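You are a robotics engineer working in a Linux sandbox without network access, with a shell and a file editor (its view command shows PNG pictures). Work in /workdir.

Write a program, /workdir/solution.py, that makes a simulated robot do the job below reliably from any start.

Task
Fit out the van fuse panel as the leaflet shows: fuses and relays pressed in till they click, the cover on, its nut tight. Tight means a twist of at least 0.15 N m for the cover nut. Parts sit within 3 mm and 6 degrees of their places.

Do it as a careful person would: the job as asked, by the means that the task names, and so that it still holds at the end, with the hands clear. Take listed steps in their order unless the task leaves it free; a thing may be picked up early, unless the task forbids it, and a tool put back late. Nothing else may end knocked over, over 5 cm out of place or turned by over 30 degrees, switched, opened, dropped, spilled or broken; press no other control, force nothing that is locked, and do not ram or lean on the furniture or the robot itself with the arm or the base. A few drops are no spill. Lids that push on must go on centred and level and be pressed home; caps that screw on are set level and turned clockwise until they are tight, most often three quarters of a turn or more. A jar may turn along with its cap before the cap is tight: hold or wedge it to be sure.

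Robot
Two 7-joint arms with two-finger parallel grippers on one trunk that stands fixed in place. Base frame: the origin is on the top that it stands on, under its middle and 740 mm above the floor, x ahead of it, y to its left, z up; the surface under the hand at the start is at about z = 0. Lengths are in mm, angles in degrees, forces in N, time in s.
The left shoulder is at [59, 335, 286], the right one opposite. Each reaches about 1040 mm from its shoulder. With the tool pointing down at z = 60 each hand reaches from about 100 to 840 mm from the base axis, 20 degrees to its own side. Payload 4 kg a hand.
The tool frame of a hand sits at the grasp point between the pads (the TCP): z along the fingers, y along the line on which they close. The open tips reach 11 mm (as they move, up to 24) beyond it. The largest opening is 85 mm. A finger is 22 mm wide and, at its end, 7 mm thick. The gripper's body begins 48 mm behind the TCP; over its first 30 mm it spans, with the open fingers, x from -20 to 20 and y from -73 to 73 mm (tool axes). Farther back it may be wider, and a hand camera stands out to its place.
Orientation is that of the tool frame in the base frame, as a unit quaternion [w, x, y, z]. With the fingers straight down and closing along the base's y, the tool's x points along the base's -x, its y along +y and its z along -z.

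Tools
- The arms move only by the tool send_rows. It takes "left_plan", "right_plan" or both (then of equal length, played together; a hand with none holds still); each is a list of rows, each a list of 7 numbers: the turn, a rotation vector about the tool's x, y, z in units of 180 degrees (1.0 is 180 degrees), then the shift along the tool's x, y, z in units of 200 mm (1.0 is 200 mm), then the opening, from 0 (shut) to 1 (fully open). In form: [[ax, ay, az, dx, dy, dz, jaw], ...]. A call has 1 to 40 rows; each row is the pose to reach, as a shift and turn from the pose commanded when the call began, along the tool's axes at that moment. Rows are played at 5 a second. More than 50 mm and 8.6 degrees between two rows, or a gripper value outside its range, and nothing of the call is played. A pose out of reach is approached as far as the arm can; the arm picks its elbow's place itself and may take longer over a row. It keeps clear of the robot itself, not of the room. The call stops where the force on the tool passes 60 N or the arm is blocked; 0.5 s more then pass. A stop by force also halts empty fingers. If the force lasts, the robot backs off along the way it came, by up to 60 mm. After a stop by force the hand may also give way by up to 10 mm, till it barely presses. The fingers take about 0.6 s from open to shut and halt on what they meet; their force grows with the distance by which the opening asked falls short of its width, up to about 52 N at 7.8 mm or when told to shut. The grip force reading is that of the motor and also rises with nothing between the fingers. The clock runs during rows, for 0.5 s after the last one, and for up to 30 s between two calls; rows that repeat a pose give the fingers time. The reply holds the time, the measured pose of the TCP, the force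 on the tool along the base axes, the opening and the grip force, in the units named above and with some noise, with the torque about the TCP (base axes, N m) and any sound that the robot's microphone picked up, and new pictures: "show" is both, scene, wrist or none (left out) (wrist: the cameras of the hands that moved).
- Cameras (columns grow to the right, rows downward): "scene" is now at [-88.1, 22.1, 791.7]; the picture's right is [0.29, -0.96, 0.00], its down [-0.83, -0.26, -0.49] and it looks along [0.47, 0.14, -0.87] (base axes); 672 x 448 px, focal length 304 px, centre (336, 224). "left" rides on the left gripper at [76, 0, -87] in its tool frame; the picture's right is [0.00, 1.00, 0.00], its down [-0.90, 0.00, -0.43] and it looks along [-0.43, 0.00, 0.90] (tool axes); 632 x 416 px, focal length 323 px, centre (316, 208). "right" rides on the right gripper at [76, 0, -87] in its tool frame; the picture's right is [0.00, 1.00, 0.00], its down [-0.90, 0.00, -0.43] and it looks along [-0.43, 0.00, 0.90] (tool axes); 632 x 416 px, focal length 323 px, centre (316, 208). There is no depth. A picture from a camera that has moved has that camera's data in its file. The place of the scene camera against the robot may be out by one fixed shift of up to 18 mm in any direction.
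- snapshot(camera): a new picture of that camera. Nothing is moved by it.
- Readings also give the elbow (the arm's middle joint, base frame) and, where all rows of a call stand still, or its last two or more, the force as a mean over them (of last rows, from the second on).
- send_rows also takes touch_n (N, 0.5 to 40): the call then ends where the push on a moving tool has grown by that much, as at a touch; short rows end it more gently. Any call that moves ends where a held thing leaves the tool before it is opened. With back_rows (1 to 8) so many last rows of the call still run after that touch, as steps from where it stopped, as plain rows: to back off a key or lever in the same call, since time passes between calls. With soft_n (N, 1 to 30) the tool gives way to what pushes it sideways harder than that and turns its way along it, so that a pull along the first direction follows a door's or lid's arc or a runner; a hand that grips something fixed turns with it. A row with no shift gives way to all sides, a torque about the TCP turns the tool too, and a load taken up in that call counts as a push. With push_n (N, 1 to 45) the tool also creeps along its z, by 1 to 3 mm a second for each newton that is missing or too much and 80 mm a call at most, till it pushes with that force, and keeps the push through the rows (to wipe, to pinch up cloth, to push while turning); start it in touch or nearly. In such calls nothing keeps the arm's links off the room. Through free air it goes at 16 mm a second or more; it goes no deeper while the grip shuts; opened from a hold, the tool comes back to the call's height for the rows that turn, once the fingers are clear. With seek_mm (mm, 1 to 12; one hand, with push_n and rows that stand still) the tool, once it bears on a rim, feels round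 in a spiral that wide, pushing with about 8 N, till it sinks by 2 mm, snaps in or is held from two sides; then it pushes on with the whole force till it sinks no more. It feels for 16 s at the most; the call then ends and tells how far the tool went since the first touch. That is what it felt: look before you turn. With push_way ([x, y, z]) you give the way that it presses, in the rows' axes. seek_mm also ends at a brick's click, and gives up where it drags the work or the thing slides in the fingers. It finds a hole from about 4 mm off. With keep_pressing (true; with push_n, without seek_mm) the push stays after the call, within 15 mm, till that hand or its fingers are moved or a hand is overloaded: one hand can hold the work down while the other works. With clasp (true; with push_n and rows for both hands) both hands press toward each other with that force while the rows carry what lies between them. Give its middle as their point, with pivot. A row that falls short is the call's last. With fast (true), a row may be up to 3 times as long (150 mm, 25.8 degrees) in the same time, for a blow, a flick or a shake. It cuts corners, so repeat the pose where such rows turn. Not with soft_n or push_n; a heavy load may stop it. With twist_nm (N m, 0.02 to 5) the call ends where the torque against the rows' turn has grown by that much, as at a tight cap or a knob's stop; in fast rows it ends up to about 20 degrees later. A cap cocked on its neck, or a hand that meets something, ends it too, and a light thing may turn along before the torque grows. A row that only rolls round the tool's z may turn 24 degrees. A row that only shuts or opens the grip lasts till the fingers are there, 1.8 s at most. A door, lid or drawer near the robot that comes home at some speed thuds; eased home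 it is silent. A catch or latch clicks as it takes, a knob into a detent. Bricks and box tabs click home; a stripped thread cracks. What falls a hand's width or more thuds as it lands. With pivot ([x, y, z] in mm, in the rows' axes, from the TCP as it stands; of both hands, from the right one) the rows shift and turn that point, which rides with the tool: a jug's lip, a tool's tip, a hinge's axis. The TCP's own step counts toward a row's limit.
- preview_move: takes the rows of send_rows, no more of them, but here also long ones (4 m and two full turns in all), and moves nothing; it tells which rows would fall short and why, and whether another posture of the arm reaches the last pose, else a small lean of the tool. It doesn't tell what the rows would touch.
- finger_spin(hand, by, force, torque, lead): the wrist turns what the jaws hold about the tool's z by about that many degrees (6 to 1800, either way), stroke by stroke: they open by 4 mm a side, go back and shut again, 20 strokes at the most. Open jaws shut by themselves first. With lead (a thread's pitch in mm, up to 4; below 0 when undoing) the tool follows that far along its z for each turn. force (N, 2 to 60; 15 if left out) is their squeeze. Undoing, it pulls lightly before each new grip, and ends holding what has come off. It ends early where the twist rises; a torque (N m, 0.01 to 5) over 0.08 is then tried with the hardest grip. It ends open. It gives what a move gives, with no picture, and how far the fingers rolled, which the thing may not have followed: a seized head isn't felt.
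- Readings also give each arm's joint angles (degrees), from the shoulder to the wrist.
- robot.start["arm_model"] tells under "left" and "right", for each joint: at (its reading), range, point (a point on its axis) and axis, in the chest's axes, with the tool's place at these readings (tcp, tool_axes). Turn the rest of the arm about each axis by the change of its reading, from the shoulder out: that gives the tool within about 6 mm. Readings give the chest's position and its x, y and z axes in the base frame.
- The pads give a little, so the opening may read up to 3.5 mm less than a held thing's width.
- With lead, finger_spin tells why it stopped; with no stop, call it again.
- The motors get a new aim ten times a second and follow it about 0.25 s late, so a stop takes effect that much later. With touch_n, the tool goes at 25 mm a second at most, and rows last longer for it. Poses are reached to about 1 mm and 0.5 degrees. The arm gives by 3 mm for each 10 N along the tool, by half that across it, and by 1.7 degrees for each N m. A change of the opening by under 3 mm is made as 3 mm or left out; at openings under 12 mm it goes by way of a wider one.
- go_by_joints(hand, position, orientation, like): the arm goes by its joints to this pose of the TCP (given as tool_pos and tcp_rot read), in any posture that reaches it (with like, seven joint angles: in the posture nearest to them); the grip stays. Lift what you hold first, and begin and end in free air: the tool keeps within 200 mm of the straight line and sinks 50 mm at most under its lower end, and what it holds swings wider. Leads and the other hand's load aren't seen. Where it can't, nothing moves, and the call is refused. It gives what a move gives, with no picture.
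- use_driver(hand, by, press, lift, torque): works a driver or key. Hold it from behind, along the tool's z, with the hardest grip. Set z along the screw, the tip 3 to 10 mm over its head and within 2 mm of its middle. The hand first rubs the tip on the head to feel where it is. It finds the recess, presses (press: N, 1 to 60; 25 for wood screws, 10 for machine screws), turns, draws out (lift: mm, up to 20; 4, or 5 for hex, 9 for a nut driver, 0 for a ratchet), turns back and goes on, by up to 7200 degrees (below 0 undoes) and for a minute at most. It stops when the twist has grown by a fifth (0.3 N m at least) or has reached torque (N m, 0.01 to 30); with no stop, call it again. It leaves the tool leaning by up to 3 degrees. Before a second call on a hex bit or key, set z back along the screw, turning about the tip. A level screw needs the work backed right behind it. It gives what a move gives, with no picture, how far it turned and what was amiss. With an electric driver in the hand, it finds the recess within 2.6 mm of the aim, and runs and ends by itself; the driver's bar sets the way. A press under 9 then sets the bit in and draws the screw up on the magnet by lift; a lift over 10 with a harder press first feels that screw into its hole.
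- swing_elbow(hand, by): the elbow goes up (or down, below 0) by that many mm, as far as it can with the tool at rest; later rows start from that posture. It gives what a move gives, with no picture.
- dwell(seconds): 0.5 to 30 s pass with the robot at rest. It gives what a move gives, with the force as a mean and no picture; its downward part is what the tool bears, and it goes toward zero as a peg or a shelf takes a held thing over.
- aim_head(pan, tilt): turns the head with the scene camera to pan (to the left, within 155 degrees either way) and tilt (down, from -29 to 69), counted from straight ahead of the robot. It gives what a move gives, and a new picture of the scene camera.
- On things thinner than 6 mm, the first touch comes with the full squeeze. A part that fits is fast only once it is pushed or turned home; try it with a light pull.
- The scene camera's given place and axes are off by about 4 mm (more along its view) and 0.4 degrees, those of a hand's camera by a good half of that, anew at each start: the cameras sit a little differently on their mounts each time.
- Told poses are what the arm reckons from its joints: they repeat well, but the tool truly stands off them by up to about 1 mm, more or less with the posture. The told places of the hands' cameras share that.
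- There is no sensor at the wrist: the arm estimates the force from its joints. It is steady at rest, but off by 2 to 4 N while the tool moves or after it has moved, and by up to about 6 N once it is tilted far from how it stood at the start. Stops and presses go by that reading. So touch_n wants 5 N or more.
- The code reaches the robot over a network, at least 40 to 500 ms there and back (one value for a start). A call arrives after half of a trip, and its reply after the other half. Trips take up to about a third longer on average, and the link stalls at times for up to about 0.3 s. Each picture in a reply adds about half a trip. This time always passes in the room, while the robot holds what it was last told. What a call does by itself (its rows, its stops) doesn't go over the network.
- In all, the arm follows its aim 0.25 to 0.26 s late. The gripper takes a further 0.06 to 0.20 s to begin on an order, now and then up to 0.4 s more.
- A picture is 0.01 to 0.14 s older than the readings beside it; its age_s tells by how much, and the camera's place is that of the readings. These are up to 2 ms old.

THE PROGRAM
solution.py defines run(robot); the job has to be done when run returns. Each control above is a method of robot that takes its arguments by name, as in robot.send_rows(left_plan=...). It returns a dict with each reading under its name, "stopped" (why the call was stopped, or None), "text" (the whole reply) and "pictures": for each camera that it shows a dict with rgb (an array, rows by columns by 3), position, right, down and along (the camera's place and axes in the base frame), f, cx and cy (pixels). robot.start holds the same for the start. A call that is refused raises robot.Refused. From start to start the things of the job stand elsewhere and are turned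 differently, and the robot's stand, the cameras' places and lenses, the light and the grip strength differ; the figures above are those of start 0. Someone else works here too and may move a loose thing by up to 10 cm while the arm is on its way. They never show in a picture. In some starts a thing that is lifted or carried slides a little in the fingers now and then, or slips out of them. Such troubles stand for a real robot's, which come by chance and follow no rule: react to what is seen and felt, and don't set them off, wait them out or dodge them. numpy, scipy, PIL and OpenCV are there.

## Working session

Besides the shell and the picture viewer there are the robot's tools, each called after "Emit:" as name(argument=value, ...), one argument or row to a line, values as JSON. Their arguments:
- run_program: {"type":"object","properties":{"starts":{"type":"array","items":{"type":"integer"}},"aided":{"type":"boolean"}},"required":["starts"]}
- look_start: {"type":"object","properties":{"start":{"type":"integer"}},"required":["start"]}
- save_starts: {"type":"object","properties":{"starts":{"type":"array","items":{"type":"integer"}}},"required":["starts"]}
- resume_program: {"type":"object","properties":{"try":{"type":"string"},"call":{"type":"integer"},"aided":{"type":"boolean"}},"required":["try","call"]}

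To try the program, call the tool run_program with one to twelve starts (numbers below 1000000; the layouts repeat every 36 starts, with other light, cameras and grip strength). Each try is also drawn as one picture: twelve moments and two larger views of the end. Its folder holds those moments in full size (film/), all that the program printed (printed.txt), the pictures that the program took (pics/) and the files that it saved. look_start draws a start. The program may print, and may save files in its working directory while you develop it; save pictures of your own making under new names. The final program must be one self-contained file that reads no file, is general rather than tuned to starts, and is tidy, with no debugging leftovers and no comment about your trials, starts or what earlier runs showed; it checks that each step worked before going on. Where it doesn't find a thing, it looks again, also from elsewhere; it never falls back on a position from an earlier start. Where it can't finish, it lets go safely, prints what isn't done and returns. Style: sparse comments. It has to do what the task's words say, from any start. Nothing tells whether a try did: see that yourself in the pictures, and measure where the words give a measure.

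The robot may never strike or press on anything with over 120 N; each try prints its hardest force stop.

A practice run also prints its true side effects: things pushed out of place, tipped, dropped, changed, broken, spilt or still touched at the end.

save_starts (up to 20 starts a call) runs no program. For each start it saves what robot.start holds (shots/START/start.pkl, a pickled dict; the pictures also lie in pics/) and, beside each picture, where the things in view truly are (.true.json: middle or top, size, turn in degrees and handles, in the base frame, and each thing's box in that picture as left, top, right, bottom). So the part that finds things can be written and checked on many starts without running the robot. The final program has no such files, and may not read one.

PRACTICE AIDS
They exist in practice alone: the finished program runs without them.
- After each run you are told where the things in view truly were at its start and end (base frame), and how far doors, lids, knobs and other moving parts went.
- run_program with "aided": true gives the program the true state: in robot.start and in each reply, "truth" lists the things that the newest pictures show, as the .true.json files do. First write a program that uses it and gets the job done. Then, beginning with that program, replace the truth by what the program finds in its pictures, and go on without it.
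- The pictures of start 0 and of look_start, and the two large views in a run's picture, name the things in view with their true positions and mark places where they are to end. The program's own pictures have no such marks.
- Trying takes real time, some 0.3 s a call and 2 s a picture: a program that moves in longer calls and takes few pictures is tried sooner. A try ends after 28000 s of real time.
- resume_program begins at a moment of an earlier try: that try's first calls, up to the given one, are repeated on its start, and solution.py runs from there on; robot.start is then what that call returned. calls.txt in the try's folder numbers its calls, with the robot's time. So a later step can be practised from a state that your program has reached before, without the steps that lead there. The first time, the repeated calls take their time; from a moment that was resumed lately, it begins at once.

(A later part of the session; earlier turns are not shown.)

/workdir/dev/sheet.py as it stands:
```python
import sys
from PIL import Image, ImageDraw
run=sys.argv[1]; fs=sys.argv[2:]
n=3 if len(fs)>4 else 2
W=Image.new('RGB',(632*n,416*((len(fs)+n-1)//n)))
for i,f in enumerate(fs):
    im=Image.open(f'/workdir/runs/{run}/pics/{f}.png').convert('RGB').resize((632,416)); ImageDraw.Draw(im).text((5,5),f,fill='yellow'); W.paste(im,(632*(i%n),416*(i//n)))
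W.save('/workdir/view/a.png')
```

```bash
cd /workdir; cat dev/src/60_scene.py
```

```text
SMALL = {"relay": (RELAY, "grey"), "red fuse": (FUSE, "red"), "orange fuse": (FUSE, "orange"),
         "blue fuse": (FUSE, "blue"), "green fuse": (FUSE, "green"), "yellow fuse": (FUSE, "yellow"),
         "nut": (NUT, "yellow")}
# Model, and the paint and height at which its middle shows.
LARGE = {"panel": (PANEL, "dark", BLOCK_TOP), "leaflet": (LEAFLET, "paper", 190),
         "fuse holder": (FUSE_HOLDER, "light", 16), "relay holder": (RELAY_HOLDER, "light", 16),
         "cover": (COVER, "clear", 36)}
CELL = 20
CELLS = grid(np.arange(-500, 1101, CELL), np.arange(-1100, 1101, CELL), [0.0])
CELL_ROWS = len(np.unique(CELLS[:, 0]))
QUARTER_TURNS = Rotation.create_group("O").as_matrix()


def on_flat(mm, degrees):
    return freedoms((X, Y), (Z,), mm, degrees)


def any_way(mm, degrees):
    return freedoms((X, Y, Z), (X, Y, Z), mm, degrees)


def find_table(views):
    """Points on the table top, from the sight lines that come down steeply."""
    votes = sum(sample(view.paint("table", 1), view.project(CELLS)) * view.sees(CELLS)
                * (unit(view.pose.p - CELLS)[:, 2] > 0.5) for view in views)
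    patches = ndimage.label(ndimage.binary_opening(votes.reshape(CELL_ROWS, -1) > 0.5, np.ones((3, 3))))[0]
    large = np.flatnonzero(np.bincount(patches.ravel())[1:] > 40) + 1
    return CELLS[np.isin(patches.ravel(), large), :2]


def find_large(views, name, cells):
    model, paint, height = LARGE[name]
    spots = cells + height * Z
    shown = sum(sample(view.paint(paint, 1), view.project(spots)) * view.sees(spots) for view in views) > 0.1
    if not shown.any():
        return None
    seeds = cells[shown][::1 + shown.sum() // 160]
    if model is LEAFLET:
        coarse = cells[~(cells % (2 * CELL)).any(1)]
        seeds = coarse[norm(coarse[:, None] - seeds).min(1) < 150]
    turns = np.array(model.rests[0])
    p, R = np.repeat(seeds, len(turns), 0), np.tile(turns, (len(seeds), 1, 1))
    views = [view for view in views if view.sees(spots[shown]).any()]
    votes = sum(view.agreement(model.coat, None, p, R)[0] for view in views)
    fits = []
    for _ in range(4):
        best = votes.argmax()
        fits.append(climb(views, model.coat, None, Pose(p[best], R[best]), on_flat(25, 6)))
        votes[(norm(p - p[best]) < 60) & (R[:, :, 0] @ R[best, :, 0] > 0.7)] = -np.inf
    pose, votes, area = climb(views, model.coat, None, max(fits, key=lambda fit: fit[1])[0], on_flat(8, 2))
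    shown = np.any([view.sees(pose(model.coat.points[model.coat.own])) for view in views], 0).mean()
    sharp = max(view.clarity(model, pose) for view in views)
    thing = Thing(name, model, pose, sharp, (shown > 0.5) * votes / max(area, 1))
    if model not in (PANEL, LEAFLET):
        trim(views, thing)
    return thing


def slide(views, outline, pose, ways):
    """Shift a slab lengthwise till its ends lie on edges, then snap it."""
    shifts = np.outer(np.arange(-60, 60, 0.7), pose.R[:, 0])
    scores = np.mean([view.trace(outline, pose, shifts) for view in views], 0) - 0.002 * norm(shifts)
    return snap(views, outline, pose.shifted(shifts[scores.argmax()]), ways)


def trim(views, thing):
    """Put a slab onto its edges in the close pictures, first its sides and then its ends, if they show well."""
    outline, views = thing.model.outline, [view for view in views if view.clarity(thing.model, thing.pose) > 0.3]
    if views:
        pose, share = slide(views, outline, snap(views, outline, thing.pose, on_flat(2, 0.7))[0], on_flat(1, 0.5))
        if share > 0.6:
            thing.pose, thing.sure = pose, True


def find_fallen(views, point):
    """The cover near the point, where it may lie any way up and on other things."""
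    coat, outline, fits = FALLEN_COVER.coat, FALLEN_COVER.outline, []
    seeds = grid(*[np.arange(-140, 141, 20)] * 2, (28, 58)) + point * (1, 1, 0)
    seeds = seeds[sum(sample(view.paint("veiled", 4), view.project(seeds)) for view in views) > -0.5]
    for turns in np.array(FALLEN_COVER.rests) if len(seeds) else ():
        R = np.tile(turns, (len(seeds), 1, 1))
        p = np.repeat(seeds, len(turns), 0) - R @ COVER.body.middle
        votes = sum(view.agreement(coat, None, p, R)[0] for view in views)
        for _ in range(4):
            best = votes.argmax()
            rough = Pose(p[best], R[best])
            for mm, degrees in ((15, 6), (10, 5), (6, 4)):
                rough, merit, area = climb(views, coat, None, rough, any_way(mm, degrees))
            for pose in (rough * rolled(degrees) for degrees in (0, -12, 12)):
                for _ in range(2):
                    pose = snap(views, outline, pose, any_way(3, 3), (7, 5, 4, 3), 0.6)[0]
                    pose, share = slide(views, outline, pose, any_way(1.5, 1.5))
                points = pose(outline.points)
                shown = np.mean([view.sees(points) for view in views])
                if merit > 0.3 * area and points[:, 2].min() > -6 and shown > 0.5:
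                    fits.append((share, pose))
            votes[(norm(p - p[best]) < 25) & (R[:, :, 0] @ R[best, :, 0] > 0.99)] = -np.inf
    share, pose = max(fits, key=lambda fit: fit[0], default=(0, Pose()))
    pose = lay_down(views, FALLEN_COVER, pose)
    pose = max(pose, pose * rolled(180),
               key=lambda way: snap(views, COVER_HOLE, way, on_flat(0.7, 0), (3, 2))[1] + 0.05 * way.R[2, 2])
    return Thing("cover", COVER, pose, max(view.clarity(COVER, pose) for view in views), share)


def find_resting(view, name, uv):
    """The best pose for a small part that shows at uv and rests on the table, and its merit."""
    model, colour = SMALL[name]
    starts = []
    for turns, odds in zip(model.rests, (1, 0.8, 0.8, 0.8) if view.scale(view.on_plane(uv, 0)) > 0.6 else (1,)):
        heights = model.corners @ turns[0][2]
        z = -heights.min()
        spots = [view.on_plane(uv, z + rise) * (1, 1, 0) + z * Z for rise in (0, heights.max())]
        p, R = np.repeat(spots, len(turns), 0), np.tile(turns, (2, 1, 1))
        votes = view.agreement(model.coat, colour, p, R)[0]
        for _ in range(2 if odds == 1 else 1):
            best = votes.argmax()
            starts.append((votes[best], odds, Pose(p[best], R[best])))
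            votes[np.einsum("nij,ij->n", R, R[best]) > 2.3] = -np.inf
    least, fits = 0.7 * max(start[0] for start in starts), []
    for votes, odds, pose in starts:
        if votes >= least or odds == 1:
            pose, votes, area = climb([view], model.coat, colour, pose, on_flat(3, 9), 6)
            share = 0.6
            if view.scale(pose.p) > 0.7:
                pose, share = snap([view], model.outline, pose, on_flat(1.5, 4))
            thing = Thing(name, model, pose, view.clarity(model, pose), share * (votes > 0.3 * area))
            thing.sure = thing.sharp > 0.6 and share > (0.8 if model is RELAY else 0.66)
            fits.append((thing, votes * odds * (0.3 + share)))
    return max(fits, key=lambda fit: fit[1])


def find_lying(views, name, point, likely=()):
    """The pose, however it is turned, in which a small part near the point explains the pictures best."""
    model, colour = SMALL[name]

    def refine(pose):
        pose, share = snap(views, model.outline, pose, any_way(1.5, 4), slack=0.6)
        votes, area = np.sum([v.agreement(model.coat, colour, pose.p[None], pose.R[None]) for v in views], 0)[:, 0]
        share *= pose(model.corners)[:, 2].min() > -5
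        return votes * (0.1 + share), pose, share * (votes > 0.3 * area)

    spots = grid(*[np.arange(-40, 41, 4)] * 2, np.arange(4, 70, 4)) + point * (1, 1, 0)
    shown = np.mean([sample(view.paint(colour, 4 * view.scale(point)), view.project(spots)) for view in views], 0)
    seeds = spots[np.argsort(0.006 * norm(spots - point) - shown)[:60]]
    p, R = np.tile(seeds, (50, 1)), Rotation.random(3000, random_state=0).as_matrix()
    fits = [refine(pose) for pose in likely]
    for _ in range(2):
        votes = sum(view.agreement(model.coat, colour, p, R)[0] for view in views)
        for _ in range(7):
            best = votes.argmax()
            fits.append(refine(climb(views, model.coat, colour, Pose(p[best], R[best]), any_way(3, 9))[0]))
            votes[np.einsum("nij,ij->n", R, R[best]) > 2.5] = -np.inf
        _, pose, share = max(fits, key=lambda fit: fit[0])
        p, R = np.tile(pose.p, (24, 1)), pose.R @ QUARTER_TURNS
    pose = lay_down(views, model, pose)
    return Thing(name, model, pose, max(view.clarity(model, pose) for view in views), share)


def lay_down(views, model, pose):
    """The pose at rest on the table, if the given one comes near to that."""
    ups = [sign * turns[0][2] for turns in model.rests for sign in (1, -1)]
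    ups += [unit(pose.R[2] * (1, 1, 0))] * (model is NUT)
    up = max(ups, key=lambda up: up @ pose.R[2])
    height = 12.2 if model is NUT and abs(up[2]) < 0.5 else -(model.corners @ up).min()
    resting = Pose((*pose.p[:2], height), Rotation.align_vectors([Z], [pose.R @ up])[0].as_matrix() @ pose.R)
    if np.less(resting.apart(pose), (4.5, 20 if model is NUT else 8)).all():
        return snap(views, model.outline, resting, on_flat(1.5, 4), slack=0.6)[0]
    return pose


def find_held(view, model, grip):
    """The grip by which a thing lies in the hand: the one reckoned, unless the picture shows that it slid or swung."""
    reckoned, closing, fits = view.tool * grip, view.tool.R[:, 1], []
    shifts = np.outer(np.linspace(-10, 10, 51), unit(np.cross(closing, reckoned.p - view.pose.p)))
    view.open[:] = 1
    for angle in (0, *range(4, 41, 2), *range(-4, -41, -2)):
        pose = reckoned.nudged(np.r_[0, 0, 0, np.radians(angle) * closing])
        scores = view.trace(model.outline, pose, shifts) - 0.012 * norm(shifts)
        scores -= 0.005 * abs(angle) + 0.06 * bool(angle)
        fits.append((scores.max(), pose.shifted(shifts[scores.argmax()])))
    score, pose = max(fits, key=lambda fit: fit[0])
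    return view.tool.inv * pose if score > 0.45 and max(pose.apart(reckoned)) > 2.2 else grip


def blobs(view, paint, height):
    """Where patches of a paint, of about a small part's size, show: in the picture and at that height."""
    _, _, stats, middles = cv2.connectedComponentsWithStats(np.uint8(view.paint(paint) > 0))
    points = view.on_plane(middles, height)
    areas = stats[:, 4] / view.scale(points) ** 2
    good = (areas > (200 if paint == "light" else 110)) & (areas < 2600) & (stats[:, 4] > 9)
    return list(zip(middles[good], points[good]))


class Scene(Driver):
    """Finds the things and keeps track of them.

    `seen` is how sharply each cell of the table has been seen. `guesses` are names and places where a part may lie
    oddly, `refuted` those where a close look showed none. The cover counts as `tumbled` once it may lie any way up.
    """

    def __init__(self, robot):
        super().__init__(robot)
        self.table, self.cells, self.seen, self.guesses, self.refuted = None, None, None, [], []
        self.tumbled = False

    def named(self, name):
        """The things of that name that are not yet fitted, the surest first."""
        return sorted((t for t in self.things if t.name == name and not t.fitted), key=lambda t: -t.sharp * t.fit)

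    @property
    def panel(self):
        return self.named("panel")[0]

    def loose(self, thing):
        return not thing.fitted and all(arm.held is not thing for arm in self.arms)

    def screens(self, names, grow):
        """What hides the table: the things of these names, and all that are held or fitted."""
        return [thing.screen(grow) for thing in self.things if thing.name in names or not self.loose(thing)]

    def plausible(self, name, point):
        return self.inset(point) > 0 and all(n != name or norm((p - point)[:2]) > 25 for n, p in self.refuted)

    def inset(self, points):
        """How far inside the table's edge the points are."""
        inward = unit((np.roll(self.table, -1, 0) - self.table)[:, ::-1] * (-1, 1))
        return ((np.asarray(points)[..., None, :2] - self.table) * inward).sum(-1).min(-1)

    def blurred(self, values, mm):
        """Values on the table's cells, each mixed with those round it."""
        inside, field = self.inset(CELLS) > 0, np.zeros(len(CELLS))
        field[inside] = values
        return ndimage.gaussian_filter(field.reshape(CELL_ROWS, -1), mm / CELL, mode="constant").ravel()[inside]

    def lay_out(self, views, known=()):
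        """Find the table, which also takes in the arms' feet and the known points."""
        for view in views:
            view.mask()
        feet = [arm.foot[0].p[:2] + 70 * BALL[:, :2] for arm in self.arms]
        self.table = cv2.convexHull(np.vstack([*feet, *known, find_table(views)]).astype(np.float32))[:, 0]
        self.cells = CELLS[self.inset(CELLS) > 0]
        self.seen = np.zeros(len(self.cells))

    def fence(self):
        """Mark the table's edge behind the panel and wall the table in, to keep the arms out of what is beyond."""
        panel = self.panel.pose
        corners = panel.inv(np.pad(self.table, ((0, 0), (0, 1))))
        self.back = panel * Pose(corners[:, 1].max() * Y)
        self.walls = [(panel * Pose(((corners @ way).max() + out) * way), (1200, 1200, high) - 1100 * np.abs(way), 0)
                      for way, out, high in ((X, 270, 420), (-X, 270, 420), (-Y, 270, 420), (Y, 230, 900))]
        # A hand that stands out there might be caught in something: it stays at rest.
        self.free = [arm for arm in self.arms if self.back.inv(arm.pose.p)[1] < 50] or self.arms

    def chart(self, views, names, least=0.38):
        """Find these large things afresh."""
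        for name in names:
            for view in views:
                view.mask(self.screens(list(LARGE)[:list(LARGE).index(name)], 6))
            found = find_large(views, name, self.cells)
            if not found or found.fit < least:
                continue
            if name == "cover" and not found.sure:
                known = [norm(cover.pose.p - found.pose.p) for cover in self.named(name)]
                if found.fit < 0.65 or min(known, default=0) > 150:
                    self.guesses.append((name, found.pose.p))
                    continue
            self.things = [thing for thing in self.things if thing.name != name] + [found]

    def calibrate(self, views):
        """Fit the panel and the cameras' mounts together to the panel's edges; tells whether that worked."""
        near, far = [view for view in views if view.arm], [view for view in views if not view.arm]
        if not near:
            return False
        for view in views:
            view.mask()
        lenses = [self.head] + [arm.lens for arm in self.arms]
        spread = [3, 3, 0.03, 0.001, 0.001, 0.02, 6, 6, 10, 0.007, 0.007, 0.007] + [3, 3, 5, 0.006, 0.006, 0.006] * 2

        def adjust(views, panel, begin=0):
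            def place(x):
                steps, strays = dict(zip(lenses, begin + x[6:24].reshape(3, 6))), x[24:].reshape(-1, 3)
                return [(view.pose.shifted(stray) * Pose().nudged(steps[view.lens])).inv * panel.nudged(x[:6])
                        for view, stray in zip(views, strays)]

            # In each posture the tool strays a little from its told place.
            x, share = align([(PANEL.outline, view) for view in views], place, spread + [0.5] * 3 * len(views),
                             (10, 8, 6, 4, 3, 2, 2))
            return share, panel.nudged(x[:6]), begin + x[6:24].reshape(3, 6)

        panel = climb(near, PANEL.coat, None, self.panel.pose, on_flat(10, 2))[0]
        panel, fits = snap(near, PANEL.outline, panel, on_flat(4, 1), (8, 6, 4, 3))[0], []
        # The edges also fit fairly well where they lie on their neighbours, so the fit is begun from many places.
        for xs, ys in ((range(-21, 22, 7), [0]), ((-3, 3), range(-6, 7, 3)), ((-48, -24, -12, 0, 12, 24, 48), [0])):
            fits += [adjust(near, panel * Pose(shift)) for shift in grid(xs, ys, [0])]
            _, panel, steps = max(fits, key=lambda fit: fit[0])
        self.head.shift += panel.p - climb(far, PANEL.coat, None, panel, freedoms((X, Y), (), 10, 0))[0].p
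        share, panel, steps = adjust(views, panel, steps)
        if share < 0.45:
            return False
        self.panel.pose = panel
        for lens, step in zip(lenses, steps):
            lens.fix = lens.fix * Pose().nudged(step)
        return True

    def notice(self, view):
        """Bring what is known up to date with a picture."""
        for thing in self.things:
            thing.sure = False
        self.notice_large(view)
        loose = [thing for thing in self.things if thing.name in SMALL and self.loose(thing)]
        self.things = [thing for thing in self.things if thing not in loose]
        view.mask(self.screens(LARGE, 3))
        shown = view.sees(self.cells + 5 * Z)
        known = [thing for thing in loose if not self.gone(view, thing)]
        found = self.spot(view, self.screens(LARGE, 3) + [thing.screen(3) for thing in known if thing.studied])
        room = self.room()
        for thing in found:
            thing.sure &= room.gap(thing.pose(thing.model.corners)).min() > 8  # else it may lean on something
        kept = []
        for thing in sorted(found + known, key=lambda thing: -min(thing.sharp, 0.7) - thing.studied):
            if all(norm(thing.pose.p - k.pose.p) > 14 + 16 * (thing.name == k.name and (k in found) != (thing in found))
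                   for k in kept):
                kept.append(thing)
        self.guess(view, kept)
        shown |= view.sees(self.cells + 20 * Z) & (room.gap(self.cells + 6 * Z) < 0)
        self.seen = np.maximum(self.seen, view.scale(self.cells) * shown)
        self.things += kept

    def notice_large(self, view):
        self.chart([view], [name for name in list(LARGE)[1:4] if not self.named(name)], 0.55)
        view.mask(self.screens(("panel", "leaflet"), 3))
        for holder in self.named("fuse holder") + self.named("relay holder"):
            trim([view], holder)
        if all(self.loose(thing) for thing in self.things if thing.name == "cover"):
            view.mask(self.screens(list(LARGE)[:4], 3))
            for cover in self.named("cover"):
                top = cover.pose(COVER.coat.points[COVER.coat.own & (COVER.coat.normals[:, 2] > 0)])
                if view.scale(cover.pose.p) > 0.6 and (sample(view.paint("bare"), view.project(top)) > 0).mean() > 0.6:
                    self.things.remove(cover)
            if not (self.tumbled and any(cover.studied for cover in self.named("cover"))):
                self.chart([view], ["cover"], 0.55)

    @staticmethod
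    def gone(view, thing):
        votes, area = view.agreement(thing.model.coat, SMALL[thing.name][1], thing.pose.p[None], thing.pose.R[None])
        return view.clarity(thing.model, thing.pose) >= min(0.9 * thing.sharp, 0.7) and votes < 0.1 * area

    def spot(self, view, screens):
        """The small parts that a picture shows on the table."""
        found = []
        view.mask(screens)
        for paint in ("light", "red", "orange", "blue", "green", "yellow"):
            names = [name for name, (_, colour) in SMALL.items() if colour == paint.replace("light", "grey")]
            for _ in range(2):
                things = [max((find_resting(view, name, uv) for name in names), key=lambda fit: fit[1])[0]
                          for uv, point in blobs(view, paint, 10) if self.inset(point) > 0]
                things = [thing for thing in things if thing.fit and thing.sharp > 0.08
                          and (thing.sure or self.plausible(thing.name, thing.pose.p))]
                if not things:
                    break
                found += things
                view.mask(screens + [thing.screen(1.5) for thing in found])
        return found

    def guess(self, view, known):
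        """Note the patches of colour that nothing known accounts for."""
        screens = self.screens(("leaflet",), 4) + [thing.screen(4) for thing in known]
        screens += [(holder.pose, [SPARE_FUSE], 8) for holder in self.named("fuse holder")]
        view.mask(screens + [(self.panel.pose, [LABEL], 4)] + self.screens(list(LARGE)[2:], 4))
        self.guesses += [("relay", point) for _, point in blobs(view, "light", 25)]
        view.mask(screens)
        self.guesses += [(name, point) for name, (model, colour) in SMALL.items()
                         for _, point in blobs(view, "yellow" if model is RELAY else colour, 20)]

    def measure(self, views, name, point):
        """Fit a thing of that name near the point to several pictures; gives it in a list, if it is there."""
        if name == "cover":
            return self.measure_cover(views, point)
        for view in views:
            view.mask(self.screens((), 1))
        slots = {FUSE: FUSE_SLOTS, RELAY: RELAY_SLOTS}.get(SMALL[name][0], ())
        standing = [self.panel.pose * Pose(p) for p in grid(slots, [0], range(42, 55, 3))]
        resting = [find_resting(view, name, view.project(point + 6 * Z))[0].pose for view in views]
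        thing = find_lying(views, name, point, [pose for pose in standing + resting if norm((pose.p - point)[:2]) < 50])
        if thing.fit < 0.58 or self.inset(thing.pose.p) < 0:
            return []
        self.things = [thing] + [t for t in self.things if t.name not in SMALL or not self.loose(t)
                                 or norm(t.pose.p - thing.pose.p) > (25 if t.name == name else 10)]
        return [thing]

    def measure_cover(self, views, point):
        self.chart(views, ["cover"])
        if self.tumbled:
            for view in views:
                view.mask(self.screens(list(LARGE)[1:4], 3) + [(self.panel.pose, [LABEL], 1)])
            fallen = find_fallen(views, point)
            if fallen.fit > 0.52:
                self.things = [thing for thing in self.things if thing.name != "cover"] + [fallen]
        return [cover for cover in self.named("cover") if norm((cover.pose.p - point)[:2]) < 70]

    def panel_in(self, view):
        """The panel's pose as this picture shows it."""
        view.mask([thing.screen(2) for thing in self.things if thing.name != "panel"])
        pose, share = snap([view], PANEL.outline, self.panel.pose, on_flat(1, 0.2))
        return pose if share > 0.3 else self.panel.pose
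```

```bash
cd /workdir; python3 dev/sheet.py 054_start159 108_left 111_left 117_left 124_left 126_left 132_scene; cat dev/exp/d1.py | head -80; ls dev/exp; cat dev/mk.sh
```

```text
import time as _time
_Fitter=Fitter
import builtins
_LOG=[]
def print(*a):
    import traceback
    _LOG.append(' '.join(map(str,a))+(traceback.format_exc() if 'unforeseen' in str(a[0]) else ''))
def _yawerr(a,b,sym): return (yaw_of(a)-yaw_of(b)+sym/2)%sym-sym/2
class Fitter(_Fitter):
    clock=0; ncall=0; truth=[]
    def call(self,control,**a):
        try: r=super().call(control,**a)
        except Failed as e:
            self.say('REFUSED',e,{k:np.round(v,1) for k,v in a.items() if k in('like','position')},[x.q for x in self.arms]); raise
        self.clock=r.get('clock',self.clock); self.ncall+=1
        if r.get('truth') is not None and r.get('pictures'): self.truth=r['truth']
        extra=[l for l in r.get('text','').split('\n') if 'joints allow' not in l and not any(l.startswith(k) for k in('left_','right_','clock','chest','head pan','picture')) and l.strip()]
        if r.get('stopped') or (extra and control!='snapshot') or 'push_n' in a:
            h=a.get('hand') or ('left' if 'left_plan' in a else 'right'); arm=self.arms[HANDS.index(h)]
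            self.say('   .',control,h,{k:v for k,v in a.items() if k.endswith(('_n','_mm'))},'p',arm.pose.p,'F',arm.force,'w',arm.width,'|',' | '.join(extra).replace('the force on the tool changed by as much as was asked; the commanded pose now lies on the row\'s line, as far along as the tool got','touch')[:300])
        return r
    def say(self,*a): print(f'[{self.ncall} {self.clock:.0f}s]',*a)
    def err(self,t):
        T=[true_thing(x) for x in self.truth if x['name']!='brown fuse']
        T=[x for x in T if x.name==t.name]
        if not T: return 'no truth'
        x=min(T,key=lambda x:norm(x.pose.p-t.pose.p))
        ax=2 if t.model in(FUSE,RELAY) and abs(x.pose.R[2,2])<0.7 else 0
        return f'd {t.pose.p-x.pose.p} yaw {_yawerr(t.pose.R[:,ax],x.pose.R[:,ax],360 if ax==2 else 180):.1f}'
    def listing(self):
        for t in self.things:
            if not t.fitted: self.say('      ',t.name,t.pose.p,f'up {t.pose.R[2].round(1)} sharp {t.sharp:.2f} fit {t.fit:.2f}',self.err(t))
    def survey(self):
        self.truth=self.robot.start.get('truth',[])
        t=_time.process_time(); super().survey(); self.truth=self.robot.start.get('truth',[])
        self.say('survey cpu',_time.process_time()-t,'panel',self.panel.pose.p,yaw_of(self.panel.pose.R[:,0]))
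        for l in [self.head]+[a.lens for a in self.arms]: self.say('   fix',l.fix.p,np.degrees(l.fix.rotvec))
        self.listing()
    def fit(self,name,slot):
        self.say('=== FIT',name,slot); super().fit(name,slot)
    def grasp(self,plan,thing):
        self.say('grasp',thing.name,plan.arm.name,f'cost {plan.cost:.0f} tilt {np.degrees(np.arccos(-plan.end.R[2,2].clip(-1,1))):.0f} open {plan.index:.0f} sharp {thing.sharp:.2f} fit {thing.fit:.2f} up {thing.pose.R[2].round(1)}',thing.pose.p,self.err(thing))
        super().grasp(plan,thing); self.say('   width',plan.arm.width)
    def gauge(self,a):
        g=a.grip; v=super().gauge(a); h=a.grip; t=a.held
        T=[x for x in self.truth if x['name']=={'relay':'plug-in relay','nut':'cover nut','cover':'fuse cover'}.get(t.name,t.name)]
        c=(a.pose*g)((t.model.corners.min(0)+t.model.corners.max(0))/2)
        d=T and min(((np.array(x['centre'])-c)@a.pose.R for x in T),key=norm)
        if h is not g or (T and norm(d)>2.2): self.say('gauge',a.name,*(('SLID',h.p-g.p,np.degrees(Pose(R=h.R@g.R.T).rotvec)) if h is not g else ()),'w',a.width,'| true shift',d,'down',-Z@a.pose.R)
        return v
    def study(self,name,point):
        self.say('STUDY',name,point); super().study(name,point)
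        for t in self.named(name): self.say('      ',t.name,t.pose.p,f'up {t.pose.R[2].round(2)} sharp {t.sharp:.2f} fit {t.fit:.2f} studied {t.studied}',self.err(t))
    def press(self,arm,thing): self.say('PRESS'); return super().press(arm,thing)
    def scan(self): self.say('SCAN'); super().scan(); self.listing()
    def panel_in(self,view):
        p=super().panel_in(view); d=self.panel.pose.inv*p
        self.say('panel_in',d.p,np.degrees(d.rotvec[2]).round(2)); return p
    def hand_over(self,giver,grips):
        self.say('hand_over',giver.name); super().hand_over(giver,grips); self.say('   width',self.other(giver).width)
    def insert(self,stroke,seek):
        self.say('insert',stroke.arm.name); super().insert(stroke,seek); self.say('   done')
    def put_down(self,arm): self.say('PUT_DOWN',arm.name); super().put_down(arm)
    def lose(self,arm): self.say('LOSE',arm.name,arm.held.pose.p,'panel frame',self.panel.pose.inv(arm.held.pose.p)); super().lose(arm)
    def park(self,arm,avoid): self.say('park',arm.name); super().park(arm,avoid)
    def look_at(self,point,*a,**k): self.say('look_at',np.array(point)); return super().look_at(point,*a,**k)
    def tighten(self,nut): self.say('tighten'); super().tighten(nut)
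    def swing(self,arm,q,target=None):
        q0=arm.q
        try: ok=super().swing(arm,q,target)
        except Failed as e:
            if 'posture' in str(e): self.say('POSTURE from',q0,'to',q,'at',arm.q)
            raise
        if not ok: self.say('BUMP',arm.name,'from',q0,'to',q,'at',arm.q,arm.pose.apart(target or arm.chain.tool(q)),self.back and self.panel.pose.inv(arm.balls(arm.q)[0,[8,14,18],:3]).round().tolist())
        return ok
    records=[]
    def view(self,picture,arm=None):
        v=super().view(picture,arm)
        pic=dict(picture); pic['rgb']=cv2.imencode('.png',np.ascontiguousarray(picture['rgb']))[1]
common.py
d1.py
d1_nomain.py
d2.py
d3_body.py
d4_body.py
d5_body.py
d6_body.py
e1.py
e10.py
e10_body.py
e2.py
e3.py
e4.py
e5.py
e6.py
e7.py
e8.py
e9.py
e9_body.py
spin.py
x.py
#!/bin/bash
# mk.sh exp  -> solution.py = src + common + exp
cd /workdir; cat dev/src/[1-8]*.py dev/exp/common.py dev/exp/$1.py > solution.py
```

View /workdir/view/a.png

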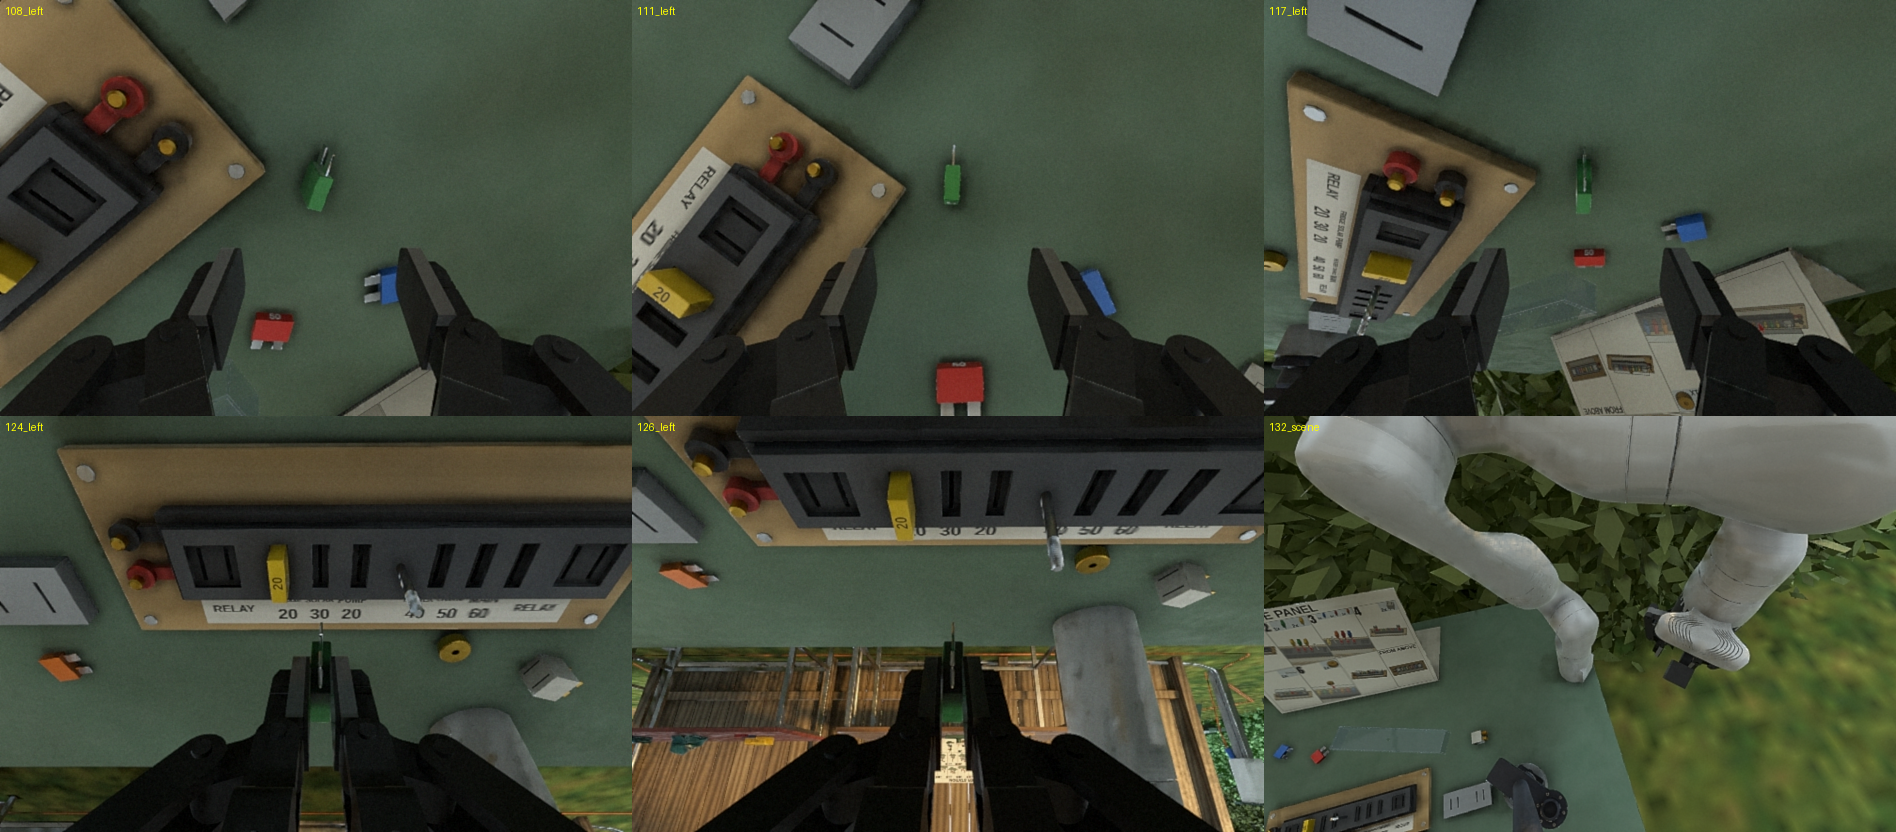

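```bash
cd /workdir/dev; cat off.py; cat t36.py; cat src/30_models.py; sed -n 1,140p src/40_room.py
```

```text
from data import *
from PIL import Image
import time
def picture(run,f):
    j=json.load(open(f'/workdir/runs/{run}/pics/{f}.json')); j['rgb']=np.array(Image.open(f'/workdir/runs/{run}/pics/{f}.png').convert('RGB')); return j
class Off:
    def __init__(self,run,panel,things=()):
        self.run=run; r=Rob(); r.start=load(int(run.split('start')[1])%36)[0]; D=self.D=Fitter(r)
        D.things=[Thing('panel',PANEL,panel,1,1),Thing('fuse holder',FUSE_HOLDER,panel*Pose((-350,-35,0)),1,1),Thing('relay holder',RELAY_HOLDER,panel*Pose((260,-35,0)),1,1),*things]
        D.lay_out([D.view(picture(run,'000_scene'))]); D.fence(); D.hint=panel.p
    def at(self,f,width=44,like=None):
        D=self.D; j=picture(self.run,f); side=f.split('_')[1]
        if side=='scene': return D.view(j)
        arm=D.arms[HANDS.index(side)]; cam=Pose(j['position'],Rotation.from_matrix(np.column_stack([j['right'],j['down'],j['along']])).as_matrix())
        arm.pose=arm.aim=cam*MOUNT.inv; arm.width=width
        s=D.strokes(arm,[(arm.pose,arm.pose)],width); self.strokes=s
        if s: arm.q=s[0].q_start
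        v=D.view(j,arm); v.rgb=j['rgb'].astype(float); return v
    def lens(self,views):
        l=views[0].lens; sp=np.array([3,3,5,.006,.006,.006])
        for v in views: v.mask([t.screen(2) for t in self.D.things if t.name!='panel'])
        x,s=align([(PANEL.outline,v) for v in views],lambda x:[(v.pose*Pose().nudged(x)).inv*self.D.panel.pose for v in views],sp,(8,6,4,3,2,2))
        l.fix=l.fix*Pose().nudged(x); return x,s
    def fitted(self,n):
        for name,x in STEPS[:n]:
            m=MODELS[name]; t=Thing(name,m,self.D.panel.pose*seats(m,x)[0],1,1); t.fitted=True; self.D.things.append(t)
def show(ts): return [(t.name,t.pose.p.round(1).tolist(),f'sharp {t.sharp:.2f} fit {t.fit:.2f}',bool(t.sure),t.studied) for t in ts]
from off import *
O=Off('053_start152',flat(195,-150,-90),[Thing('leaflet',LEAFLET,flat(538,-26,-85),1,1),Thing('cover',COVER,flat(292,-193,-88),1,1)]); D=O.D
print(O.lens([O.at(f) for f in ('015_left','021_left','024_left')]))
O.fitted(5); D.slot=72; ims=[]
for f in '345_left 348_left 354_scene 357_left 361_left 363_left'.split():
    v=O.at(f); v.mask(); v.rgb=picture(O.run,f)['rgb'].astype(float); im=v.rgb[:,:,::-1].copy(); im[v.open==0]=im[v.open==0]*0.5+(0,0,110); ims.append(cv2.resize(im,(632,416)))
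    print(f,D.arms[0].q.round())
cv2.imwrite('/workdir/view/a.png',np.vstack([np.hstack(ims[:3]),np.hstack(ims[3:6])]))


class Model:
    """A kind of thing: the boxes that it fills, its look, and the ways in which it can rest (which axis is up)."""

    def __init__(self, boxes, coat, outline=None, rests=(Z,), turns=range(0, 180, 10)):
        self.boxes, self.body, self.coat, self.outline = boxes, boxes[0], coat, outline
        self.corners = np.vstack([box.corners() for box in boxes])
        low, high = self.corners.min(0), self.corners.max(0)
        half = (high - low) / 2
        count = int(np.ceil(half[0] / half[1]))
        self.balls = np.array([(*((low + high) / 2 + x * X), norm(half / (count, 1, 1)))
                               for x in half[0] * (np.arange(1, 2 * count) / count - 1)])
        self.rests = [[turn(Z, yaw) @ frame((0, 0, 0), up, np.roll(up, -1)).R.T for yaw in turns] for up in rests]


def plug_model(thick, wide, tall, bevel, pin_rows, pin_span, pin_length, pin_paint, marks=()):
    """A fuse or relay, from its body's middle: z runs from the pins to the head, x across the pins' flat side."""
    half = np.array([thick, wide, tall]) / 2
    body = Box(-half, half)
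    pins = [Box((x - 0.4, s * pin_span[0], -half[2] - pin_length), (x + 0.4, s * pin_span[1], -half[2]))
            for x in pin_rows for s in (-1, 1)]
    spots = list(body.spots("own", 5.5)) + [spot for pin in pins for spot in pin.spots(pin_paint, 4, (X, -X))]
    rounded = Box(bevel - half, half - bevel)
    edges = list(rounded.edges())
    edges += [e for pin in pins for e in pin.edges() if norm(e[1] - e[0]) > 2 and e[0][2] < -half[2]]
    edges += [edge for x in marks for edge in rectangle(x - 0.8, x + 0.8, -10, 10, half[2] + 0.1)]
    reach = pin_rows[-1] + 0.4, pin_span[1], -half[2]
    boxes = [body, Box((-reach[0], -reach[1], reach[2] - pin_length), reach)]
    return Model(boxes, Coat(spots, body, 1.6), Outline(edges, [rounded] + pins, 1.5), (X, Y, -Z, Z), range(0, 360, 15))


# The panel's frame: on the table under the stud, x away from the terminals, y away from the label.
BOARD_TOP, LEDGE, POCKET_FLOOR, BLOCK_TOP, STUD_TOP = 12.0, 26.0, 30.0, 34.0, 78.0
FUSE_SLOTS, RELAY_SLOTS = (-72, -48, -24, 24, 48, 72), (-112, 112)


def panel_model():
    board, skirt = Box((-190, -70, 0), (170, 60, BOARD_TOP)), Box((-141.8, -29.7, BOARD_TOP), (141.8, 29.7, LEDGE))
    block = Box((-136.4, -24.5, LEDGE), (136.4, 24.5, BLOCK_TOP))
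    stud, terminals = Box((-3, -3, BLOCK_TOP), (3, 3, STUD_TOP)), Box((-178, -25, BOARD_TOP), (-142, 25, 32))
    edges = rectangle(-136.4, 136.4, -24.5, 24.5, BLOCK_TOP) + list(skirt.edges())
    edges += rectangle(-189.8, 169.8, -69.8, 59.8, BOARD_TOP - 0.6) + rectangle(-135.2, 135.2, -62.2, -33.9, BOARD_TOP)
    for x in FUSE_SLOTS:
        edges += rectangle(x - 5.1, x + 5.1, -15, 15, BLOCK_TOP)
    for x in RELAY_SLOTS:
        edges += rectangle(x - 14.65, x + 14.65, -14.65, 14.65, BLOCK_TOP)
        for slit in (x - 8, x + 8):
            edges += rectangle(slit - 1.3, slit + 1.3, -11.2, 11.2, POCKET_FLOOR)
    rims = [Box((-136.4, s * 15, LEDGE), (136.4, s * 24.5, BLOCK_TOP)) for s in (-1, 1)]
    solids = [Box((-136.4, -24.5, LEDGE), (136.4, 24.5, POCKET_FLOOR)), skirt, stud, terminals] + rims
    faces = [("dark", -136, 136, -24, 24, BLOCK_TOP), ("light", -135, 135, -62, -34, BOARD_TOP),
             ("tan", -142, 142, 30, 60, BOARD_TOP), ("tan", 142, 170, -70, 60, BOARD_TOP),
             ("tan", -190, -142, -70, -25, BOARD_TOP), ("tan", -190, -142, 25, 60, BOARD_TOP)]
    spots = [spot for paint, x0, x1, y0, y1, z in faces
             for spot in Box((x0, y0, 0), (x1, y1, z)).spots(paint, 20, (Z,))]
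    coat = Coat(spots, Box((-138, -26, 0), (138, 26, BLOCK_TOP)), 5)
    return Model([board, skirt, block, stud, terminals], coat, Outline(edges, solids, 3), turns=range(0, 360, 10))


def slab_model(length, width, height, paint, side_paint, edges=None):
    box = Box((-length / 2, -width / 2, 0), (length / 2, width / 2, height))
    verge = [Box((-length / 2, s * (width / 2 + 3), 0), (length / 2, s * (width / 2 + 18), 0)) for s in (-1, 1)]
    verge += [Box((s * (length / 2 + 3), -width / 2, 0), (s * (length / 2 + 18), width / 2, 0)) for s in (-1, 1)]
    spots = [*box.spots(paint, 17, (Z,)), *box.spots(side_paint, 17, (X, Y, -X, -Y))]
    spots += [spot for strip in verge for spot in strip.spots("not " + paint, 24, (Z,))]
    return Model([box], Coat(spots, box, 5), Outline(edges or list(box.edges()), [box], 4))


def rolled(degrees):
    """A turn of the cover about its long axis."""
    return Pose(COVER.body.middle, turn(X, degrees)) * Pose(-COVER.body.middle)


def nut_model():
    """A knurled disc with a collar under it."""
    spots, edges = [], []
    for s, face, bore in ((1, 7, 3), (-1, -3, 3.7)):
        edges += [(a, b, s * Z, side) for a, b, _, side in circle(12.15, face - 0.3 * s)]
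        edges += [(a, b, s * Z, s * Z) for a, b, _, _ in circle(bore, 7 * s, 10)]
        spots += [(a, s * Z, 25, "own") for a, *_ in circle(10, face, 12) + circle(5.6, 7 * s, 6)]
        spots += [(a, unit(a * (1, 1, 0)), 24, "own") for a, *_ in circle(12.2, 2 + 2.5 * s, 16)]
        spots += [(7 * s * Z, s * Z, 60, "not yellow")]
    edges += [(a, b, -Z, -Z) for a, b, _, _ in circle(7.3, -6.5, 20)]
    slices = [Box((-a, -b, -3), (a, b, 7)) for a, b in ((12.2, 3), (10.6, 7), (7, 10.6), (3, 12.2))]
    model = Model(slices + [Box((-6, -6, -7), (6, 6, 0))], Coat(spots, None, 1.4), Outline(edges, [], 1.5), (Z, X, -Z),
                  range(0, 360, 30))
    model.body = Box((-12.2, -12.2, -7), (12.2, 12.2, 7))
    return model


def leaflet_model():
    """A sheet that leans back on a prop; x runs along its foot, and it faces -y."""
    half, foot, ridge, top = 210, 96, 38, 265
    up = np.array([0, foot + ridge, top])
    normal = unit(np.cross(X, up))

    def patches(xs, shares, area, paint):
        return [(x * X - foot * Y + share * up, normal, area, paint) for x, share in grid(xs, shares)]

    xs, shares = np.linspace(-190, 190, 10), np.linspace(0.06, 0.94, 7)
    spots = patches(xs, shares, 1800, "paper") + patches((-228, 228), shares, 3000, "not paper")
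    spots += patches(xs, [1.06], 3000, "not paper") + [((x, -foot - 16, 0), Z, 3000, "not paper") for x in xs]
    steps = [Box((-half, -foot + (foot + ridge) * h, top * h), (half, foot - (foot - ridge) * h, top * (h + 0.1)))
             for h in np.arange(10) / 10]
    return Model(steps, Coat(spots, None, 10), turns=range(0, 360, 10))


PANEL, NUT, LEAFLET = panel_model(), nut_model(), leaflet_model()
FUSE = plug_model(8.9, 29.1, 21.3, 0.45, (0,), (4.45, 12.5), 12.7, "grey")
RELAY = plug_model(28, 28, 25, 0.2, (-8, 8), (3.9, 10.3), 11, "yellow", (-8, 8))
COVER = slab_model(280, 56, 36, "clear", "clear",
                   rectangle(-140, 140, -28, 28, 36) + [(a, b, Z, Z) for a, b, _, _ in circle(3.6, 36, 16)] * 3)
FALLEN_COVER = Model(COVER.boxes, Coat(COVER.body.spots("veiled", 11), None, 2.5),
                     Outline(COVER.body.edges(), COVER.boxes, 4), (Z, Y))
COVER_HOLE = Outline([(a, b, Z, -Z) for a, b, _, _ in circle(3.6, 35, 16)], [], 4)
FUSE_HOLDER, RELAY_HOLDER = (slab_model(length, 50, 16, "light", "grey") for length in (250, 110))
SPARE_FUSE, LABEL = Box((-5, -15, 16), (5, 15, 38)), Box((-135, -62, BOARD_TOP - 1), (135, -34, BOARD_TOP))
FUSE_HOLDER.boxes.append(SPARE_FUSE)

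# The hand, in its tool frame.
DOWN = np.diag([-1.0, 1, -1])
MOUNT = Pose((75.65, 0, -86.9), np.column_stack([Y, turn(Y, -25.45) @ -X, turn(Y, -25.45) @ Z]))
FULL_OPEN = 85.2
GIVE = 0.3  # mm per N along the tool


def tip_reach(opening):
    return -32.6 + np.sqrt(57.15 ** 2 - (opening / 2 - 5.8) ** 2)


def hand_boxes(opening):
    half, tip = opening / 2, tip_reach(opening)
    boxes = []
    for s in (-1, 1):
        boxes += [Box((-11, s * half, tip - 37.5), (11, s * (half + 7.5), tip)),
                  Box((-11, s * half, tip - 37.5), (11, s * (half + 13.5), tip - 5.5)),
                  Box((-19.5, s * half, tip - 54), (19.5, s * (half + 19), tip - 37)),
                  Box((-14, s * half, tip - 56), (14, s * (half + 33), tip - 41)),
                  Box((-19.5, s * half / 3, tip - 72), (19.5, s * min(half + 45, 75), tip - 54))]
    return boxes + [Box((-20, -64 - half / 4, -92), (20, 64 + half / 4, -48)), Box((-57, -19, -132), (-30, 19, -80)),
                    Box((-39, -39, -150), (39, 39, -86))]


WRIST_BALLS = np.array([(0, 0, -110, 44), (0, 0, -150, 43), (0, 0, -195, 42), (0, 0, -240, 42), (-42, 0, -105, 33),
                        (80, 0, -97, 23), (52, 0, -113, 14), *[(52, y, -157, 22) for y in (-30, 0, 30)]], float)


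def hand_balls(opening):
    half, tip = opening / 2, tip_reach(opening)
    balls = [(0, 0, -72, 38)]
    for s in (-1, 1):
        balls += [(0, s * (half + 5), tip - 8, 13), (0, s * (half + 7), tip - 26, 15),
                  (0, s * (half + 16), tip - 49, 22), (0, s * (44 + half / 4), -68, 26)]
    return np.vstack([WRIST_BALLS, balls])


@functools.cache
def hand_skin(opening):
    return np.vstack([box.skin(5 if box.middle[2] > -20 else 9) for box in hand_boxes(opening)])


# Joint, share of the way to the next joint, and radius of the balls that fill an arm.
ARM_BALLS = [(0, 0.2, 50), (0, 0.6, 52), (1, 0, 64), (1, 0.3, 54), (1, 0.6, 48), (2, 0, 48), (2, 0.35, 48),
             (2, 0.7, 54), (3, 0, 63), (3, 0.3, 52), (3, 0.55, 44), (3, 0.8, 42), (4, 0, 42), (4, 0.5, 46), (5, 0, 52)]
SHOULDER, ELBOW, WRIST = 2, 8, 14
FIXED_END, ARM_END = SHOULDER + 1, WRIST + 1
WRIST_END = ARM_END + len(WRIST_BALLS)
BUMP = 40  # the radius reckoned for an unseen thing that an arm has met


class Failed(Exception):
    """A step didn't work out; it may be tried again."""


class Stuck(Exception):
    """The job can't go on."""


class Thing:
    """`sharp` is the pixels per mm of the picture that its pose comes from, `fit` how well it matched there.

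    It is `sure` if the latest picture showed it well, and `studied` if it was measured from several sides.
    """

    def __init__(self, name, model, pose, sharp=0.0, fit=0.0):
        self.name, self.model, self.pose, self.sharp, self.fit = name, model, pose, sharp, fit
        self.sure = self.studied = self.fitted = False

    def blocks(self):
        return [(self.pose * Pose(box.middle), box.half, 0) for box in self.model.boxes]

    def screen(self, grow):
        return self.pose, self.model.boxes, grow


def rod(a, b, radius):
    a, b = np.array(a, float), np.array(b, float)
    return frame((a + b) / 2, b - a, Y), np.array([0, 0, norm(b - a) / 2]), radius


TRUNK = [rod((0, 0, 0), (0, 0, 35), 48), rod((-3, 0, 100), (-160, 0, 755), 24), rod((-150, 0, 790), (-105, 0, 795), 70),
         (Pose((-33, 0, 88)), np.array([105, 28, 13]), 1)]


def hand_blocks(pose, opening):
    return [(pose * Pose(box.middle), box.half, 0) for box in hand_boxes(opening)] \
        + [(pose * Pose(ball[:3]), np.zeros(3), ball[3]) for ball in WRIST_BALLS]


class Room:
    """Rounded boxes that the arms must keep off, and the table; `back` is a frame on its back edge, y pointing out."""

    def __init__(self, blocks, back=None, feet=None):
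        self.back, self.feet = back, feet
        self.p, self.R = np.array([b[0].p for b in blocks]), np.array([b[0].R for b in blocks])
        self.half, self.round = np.array([b[1] for b in blocks], float), np.array([b[2] for b in blocks], float)
        self.extent = np.einsum("bij,bj->bi", np.abs(self.R), self.half) + self.round[:, None]

    def gap(self, points, horizon=100):
        """Distance from each point to the nearest box, up to the horizon."""
        spots = points.reshape(-1, 3)
        gap = np.full(len(spots), float(horizon))
        x, y, z = np.ascontiguousarray(spots.T)
        for p, R, half, radius, extent in zip(self.p, self.R, self.half, self.round, self.extent + horizon):
            near = np.flatnonzero((np.abs(x - p[0]) < extent[0]) & (np.abs(y - p[1]) < extent[1])
                                  & (z < p[2] + extent[2]))
            if len(near):
                out = np.abs((spots[near] - p) @ R) - half
                gap[near] = np.minimum(gap[near], norm(np.maximum(out, 0)) + np.minimum(out.max(1), 0) - radius)
        return gap.reshape(points.shape[:-1])

    def clearance(self, balls):
        """For each posture's balls, their distance from the boxes, the table and the arm's own lower links."""
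        moving = balls[:, FIXED_END:]
        gap = (np.minimum(self.gap(moving[..., :3]), moving[..., 2]) - moving[..., 3]).min(1)
        return np.minimum(gap, ball_gap(balls[:, WRIST:], balls[:, :6]))

    def leeway(self, balls):
        """How far each ball keeps from the strip along the back edge, into which plants or the like may hang."""
        if self.back is None:
            return np.full(balls.shape[:-1], -1.0)
        reach = norm(balls[..., None, :2] - self.feet).min(-1)
        strip = np.clip(np.minimum(1.3 * reach - 50, balls[..., 2]), 25, 175)
        return -self.back.inv(balls[..., :3])[..., 1] - balls[..., 3] - strip


def ball_gap(a, b):
    """Least distance between two sets of balls (x, y, z, radius), for each set along the leading axes."""
    square = (a[..., :3] ** 2).sum(-1)[..., None] + (b[..., :3] ** 2).sum(-1)[..., None, :] \
        - 2 * a[..., :3] @ np.swapaxes(b[..., :3], -1, -2)
    return (np.sqrt(np.maximum(square, 0)) - a[..., None, 3] - b[..., None, :, 3]).min((-1, -2))


class Arm:
    """`aim` is the pose commanded, `trail` the waypoints so far; `grip` is the `held` thing's pose in the tool's frame.

    Each of the `bumps` holds, for each ball, a place that it had better keep away from.
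    """

    def __init__(self, start, name):
        self.name, self.chain, self.lens = name, Chain(start, name), Lens()
        points = self.chain.points
        self.ball_links = [k for k, _, _ in ARM_BALLS]
        self.ball_homes = np.array([(*(points[k] + s * (points[k + 1] - points[k])), r) for k, s, r in ARM_BALLS])
        self.foot = rod(points[0] * (1, 1, 0), points[0], 53)
        self.held, self.grip, self.trail, self.bumps = None, None, [], np.zeros((0, WRIST_END, 3))
        self.read(start)
        self.aim, self.jaw = self.pose, min(self.width, FULL_OPEN)

    def read(self, reply):
        w, *v = reply[self.name + "_tcp_rot"]
        self.pose = Pose(reply[self.name + "_tool_pos"], Rotation.from_quat([*v, w]).as_matrix())
        self.q, self.width = np.array(reply[self.name + "_joint angles"], float), reply[self.name + "_width"]
        self.force = np.array(reply[self.name + "_wrist_force"], float)
        if self.held:
            self.held.pose = self.pose * self.grip

    def balls(self, Q, opening=None, load=None):
        """The arm's balls, from the shoulder out, then the hand's and those of what it carries."""
        R, t = self.chain.links(np.atleast_2d(Q))
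        hand = hand_balls(self.width if opening is None else opening)
        if load is not None:
            hand = np.vstack([hand, load])
        homes = np.vstack([self.ball_homes[:, :3], self.chain.home(hand[:, :3])])
        links = self.ball_links + [6] * len(hand)
        centres = np.einsum("nkij,kj->nki", R[:, links], homes) + t[:, links]
        radii = np.broadcast_to(np.r_[self.ball_homes[:, 3], hand[:, 3]][:, None], (*centres.shape[:2], 1))
        return np.concatenate([centres, radii], 2)

    def holds(self):
        width = span(self.held.model, self.grip)
        return max(self.jaw + 1.5, width - 5) < self.width < width + 3

    def load(self):
        return None if self.held is None else placed(self.held.model.balls, self.grip)


def bent(Q):
    """From 0 for a stretched arm, which would hit hard, to 1 for one with a well bent elbow."""
    return np.clip((Q[:, 3] - 25) / 20, 0, 1)


def ease(Q):
    """By how many degrees the upper arm keeps off hanging down or leaning far back; the robot shuns such postures."""
    return np.minimum(86 - Q[:, 1], Q[:, 1] + 25)


def elbow_rise(balls):
```

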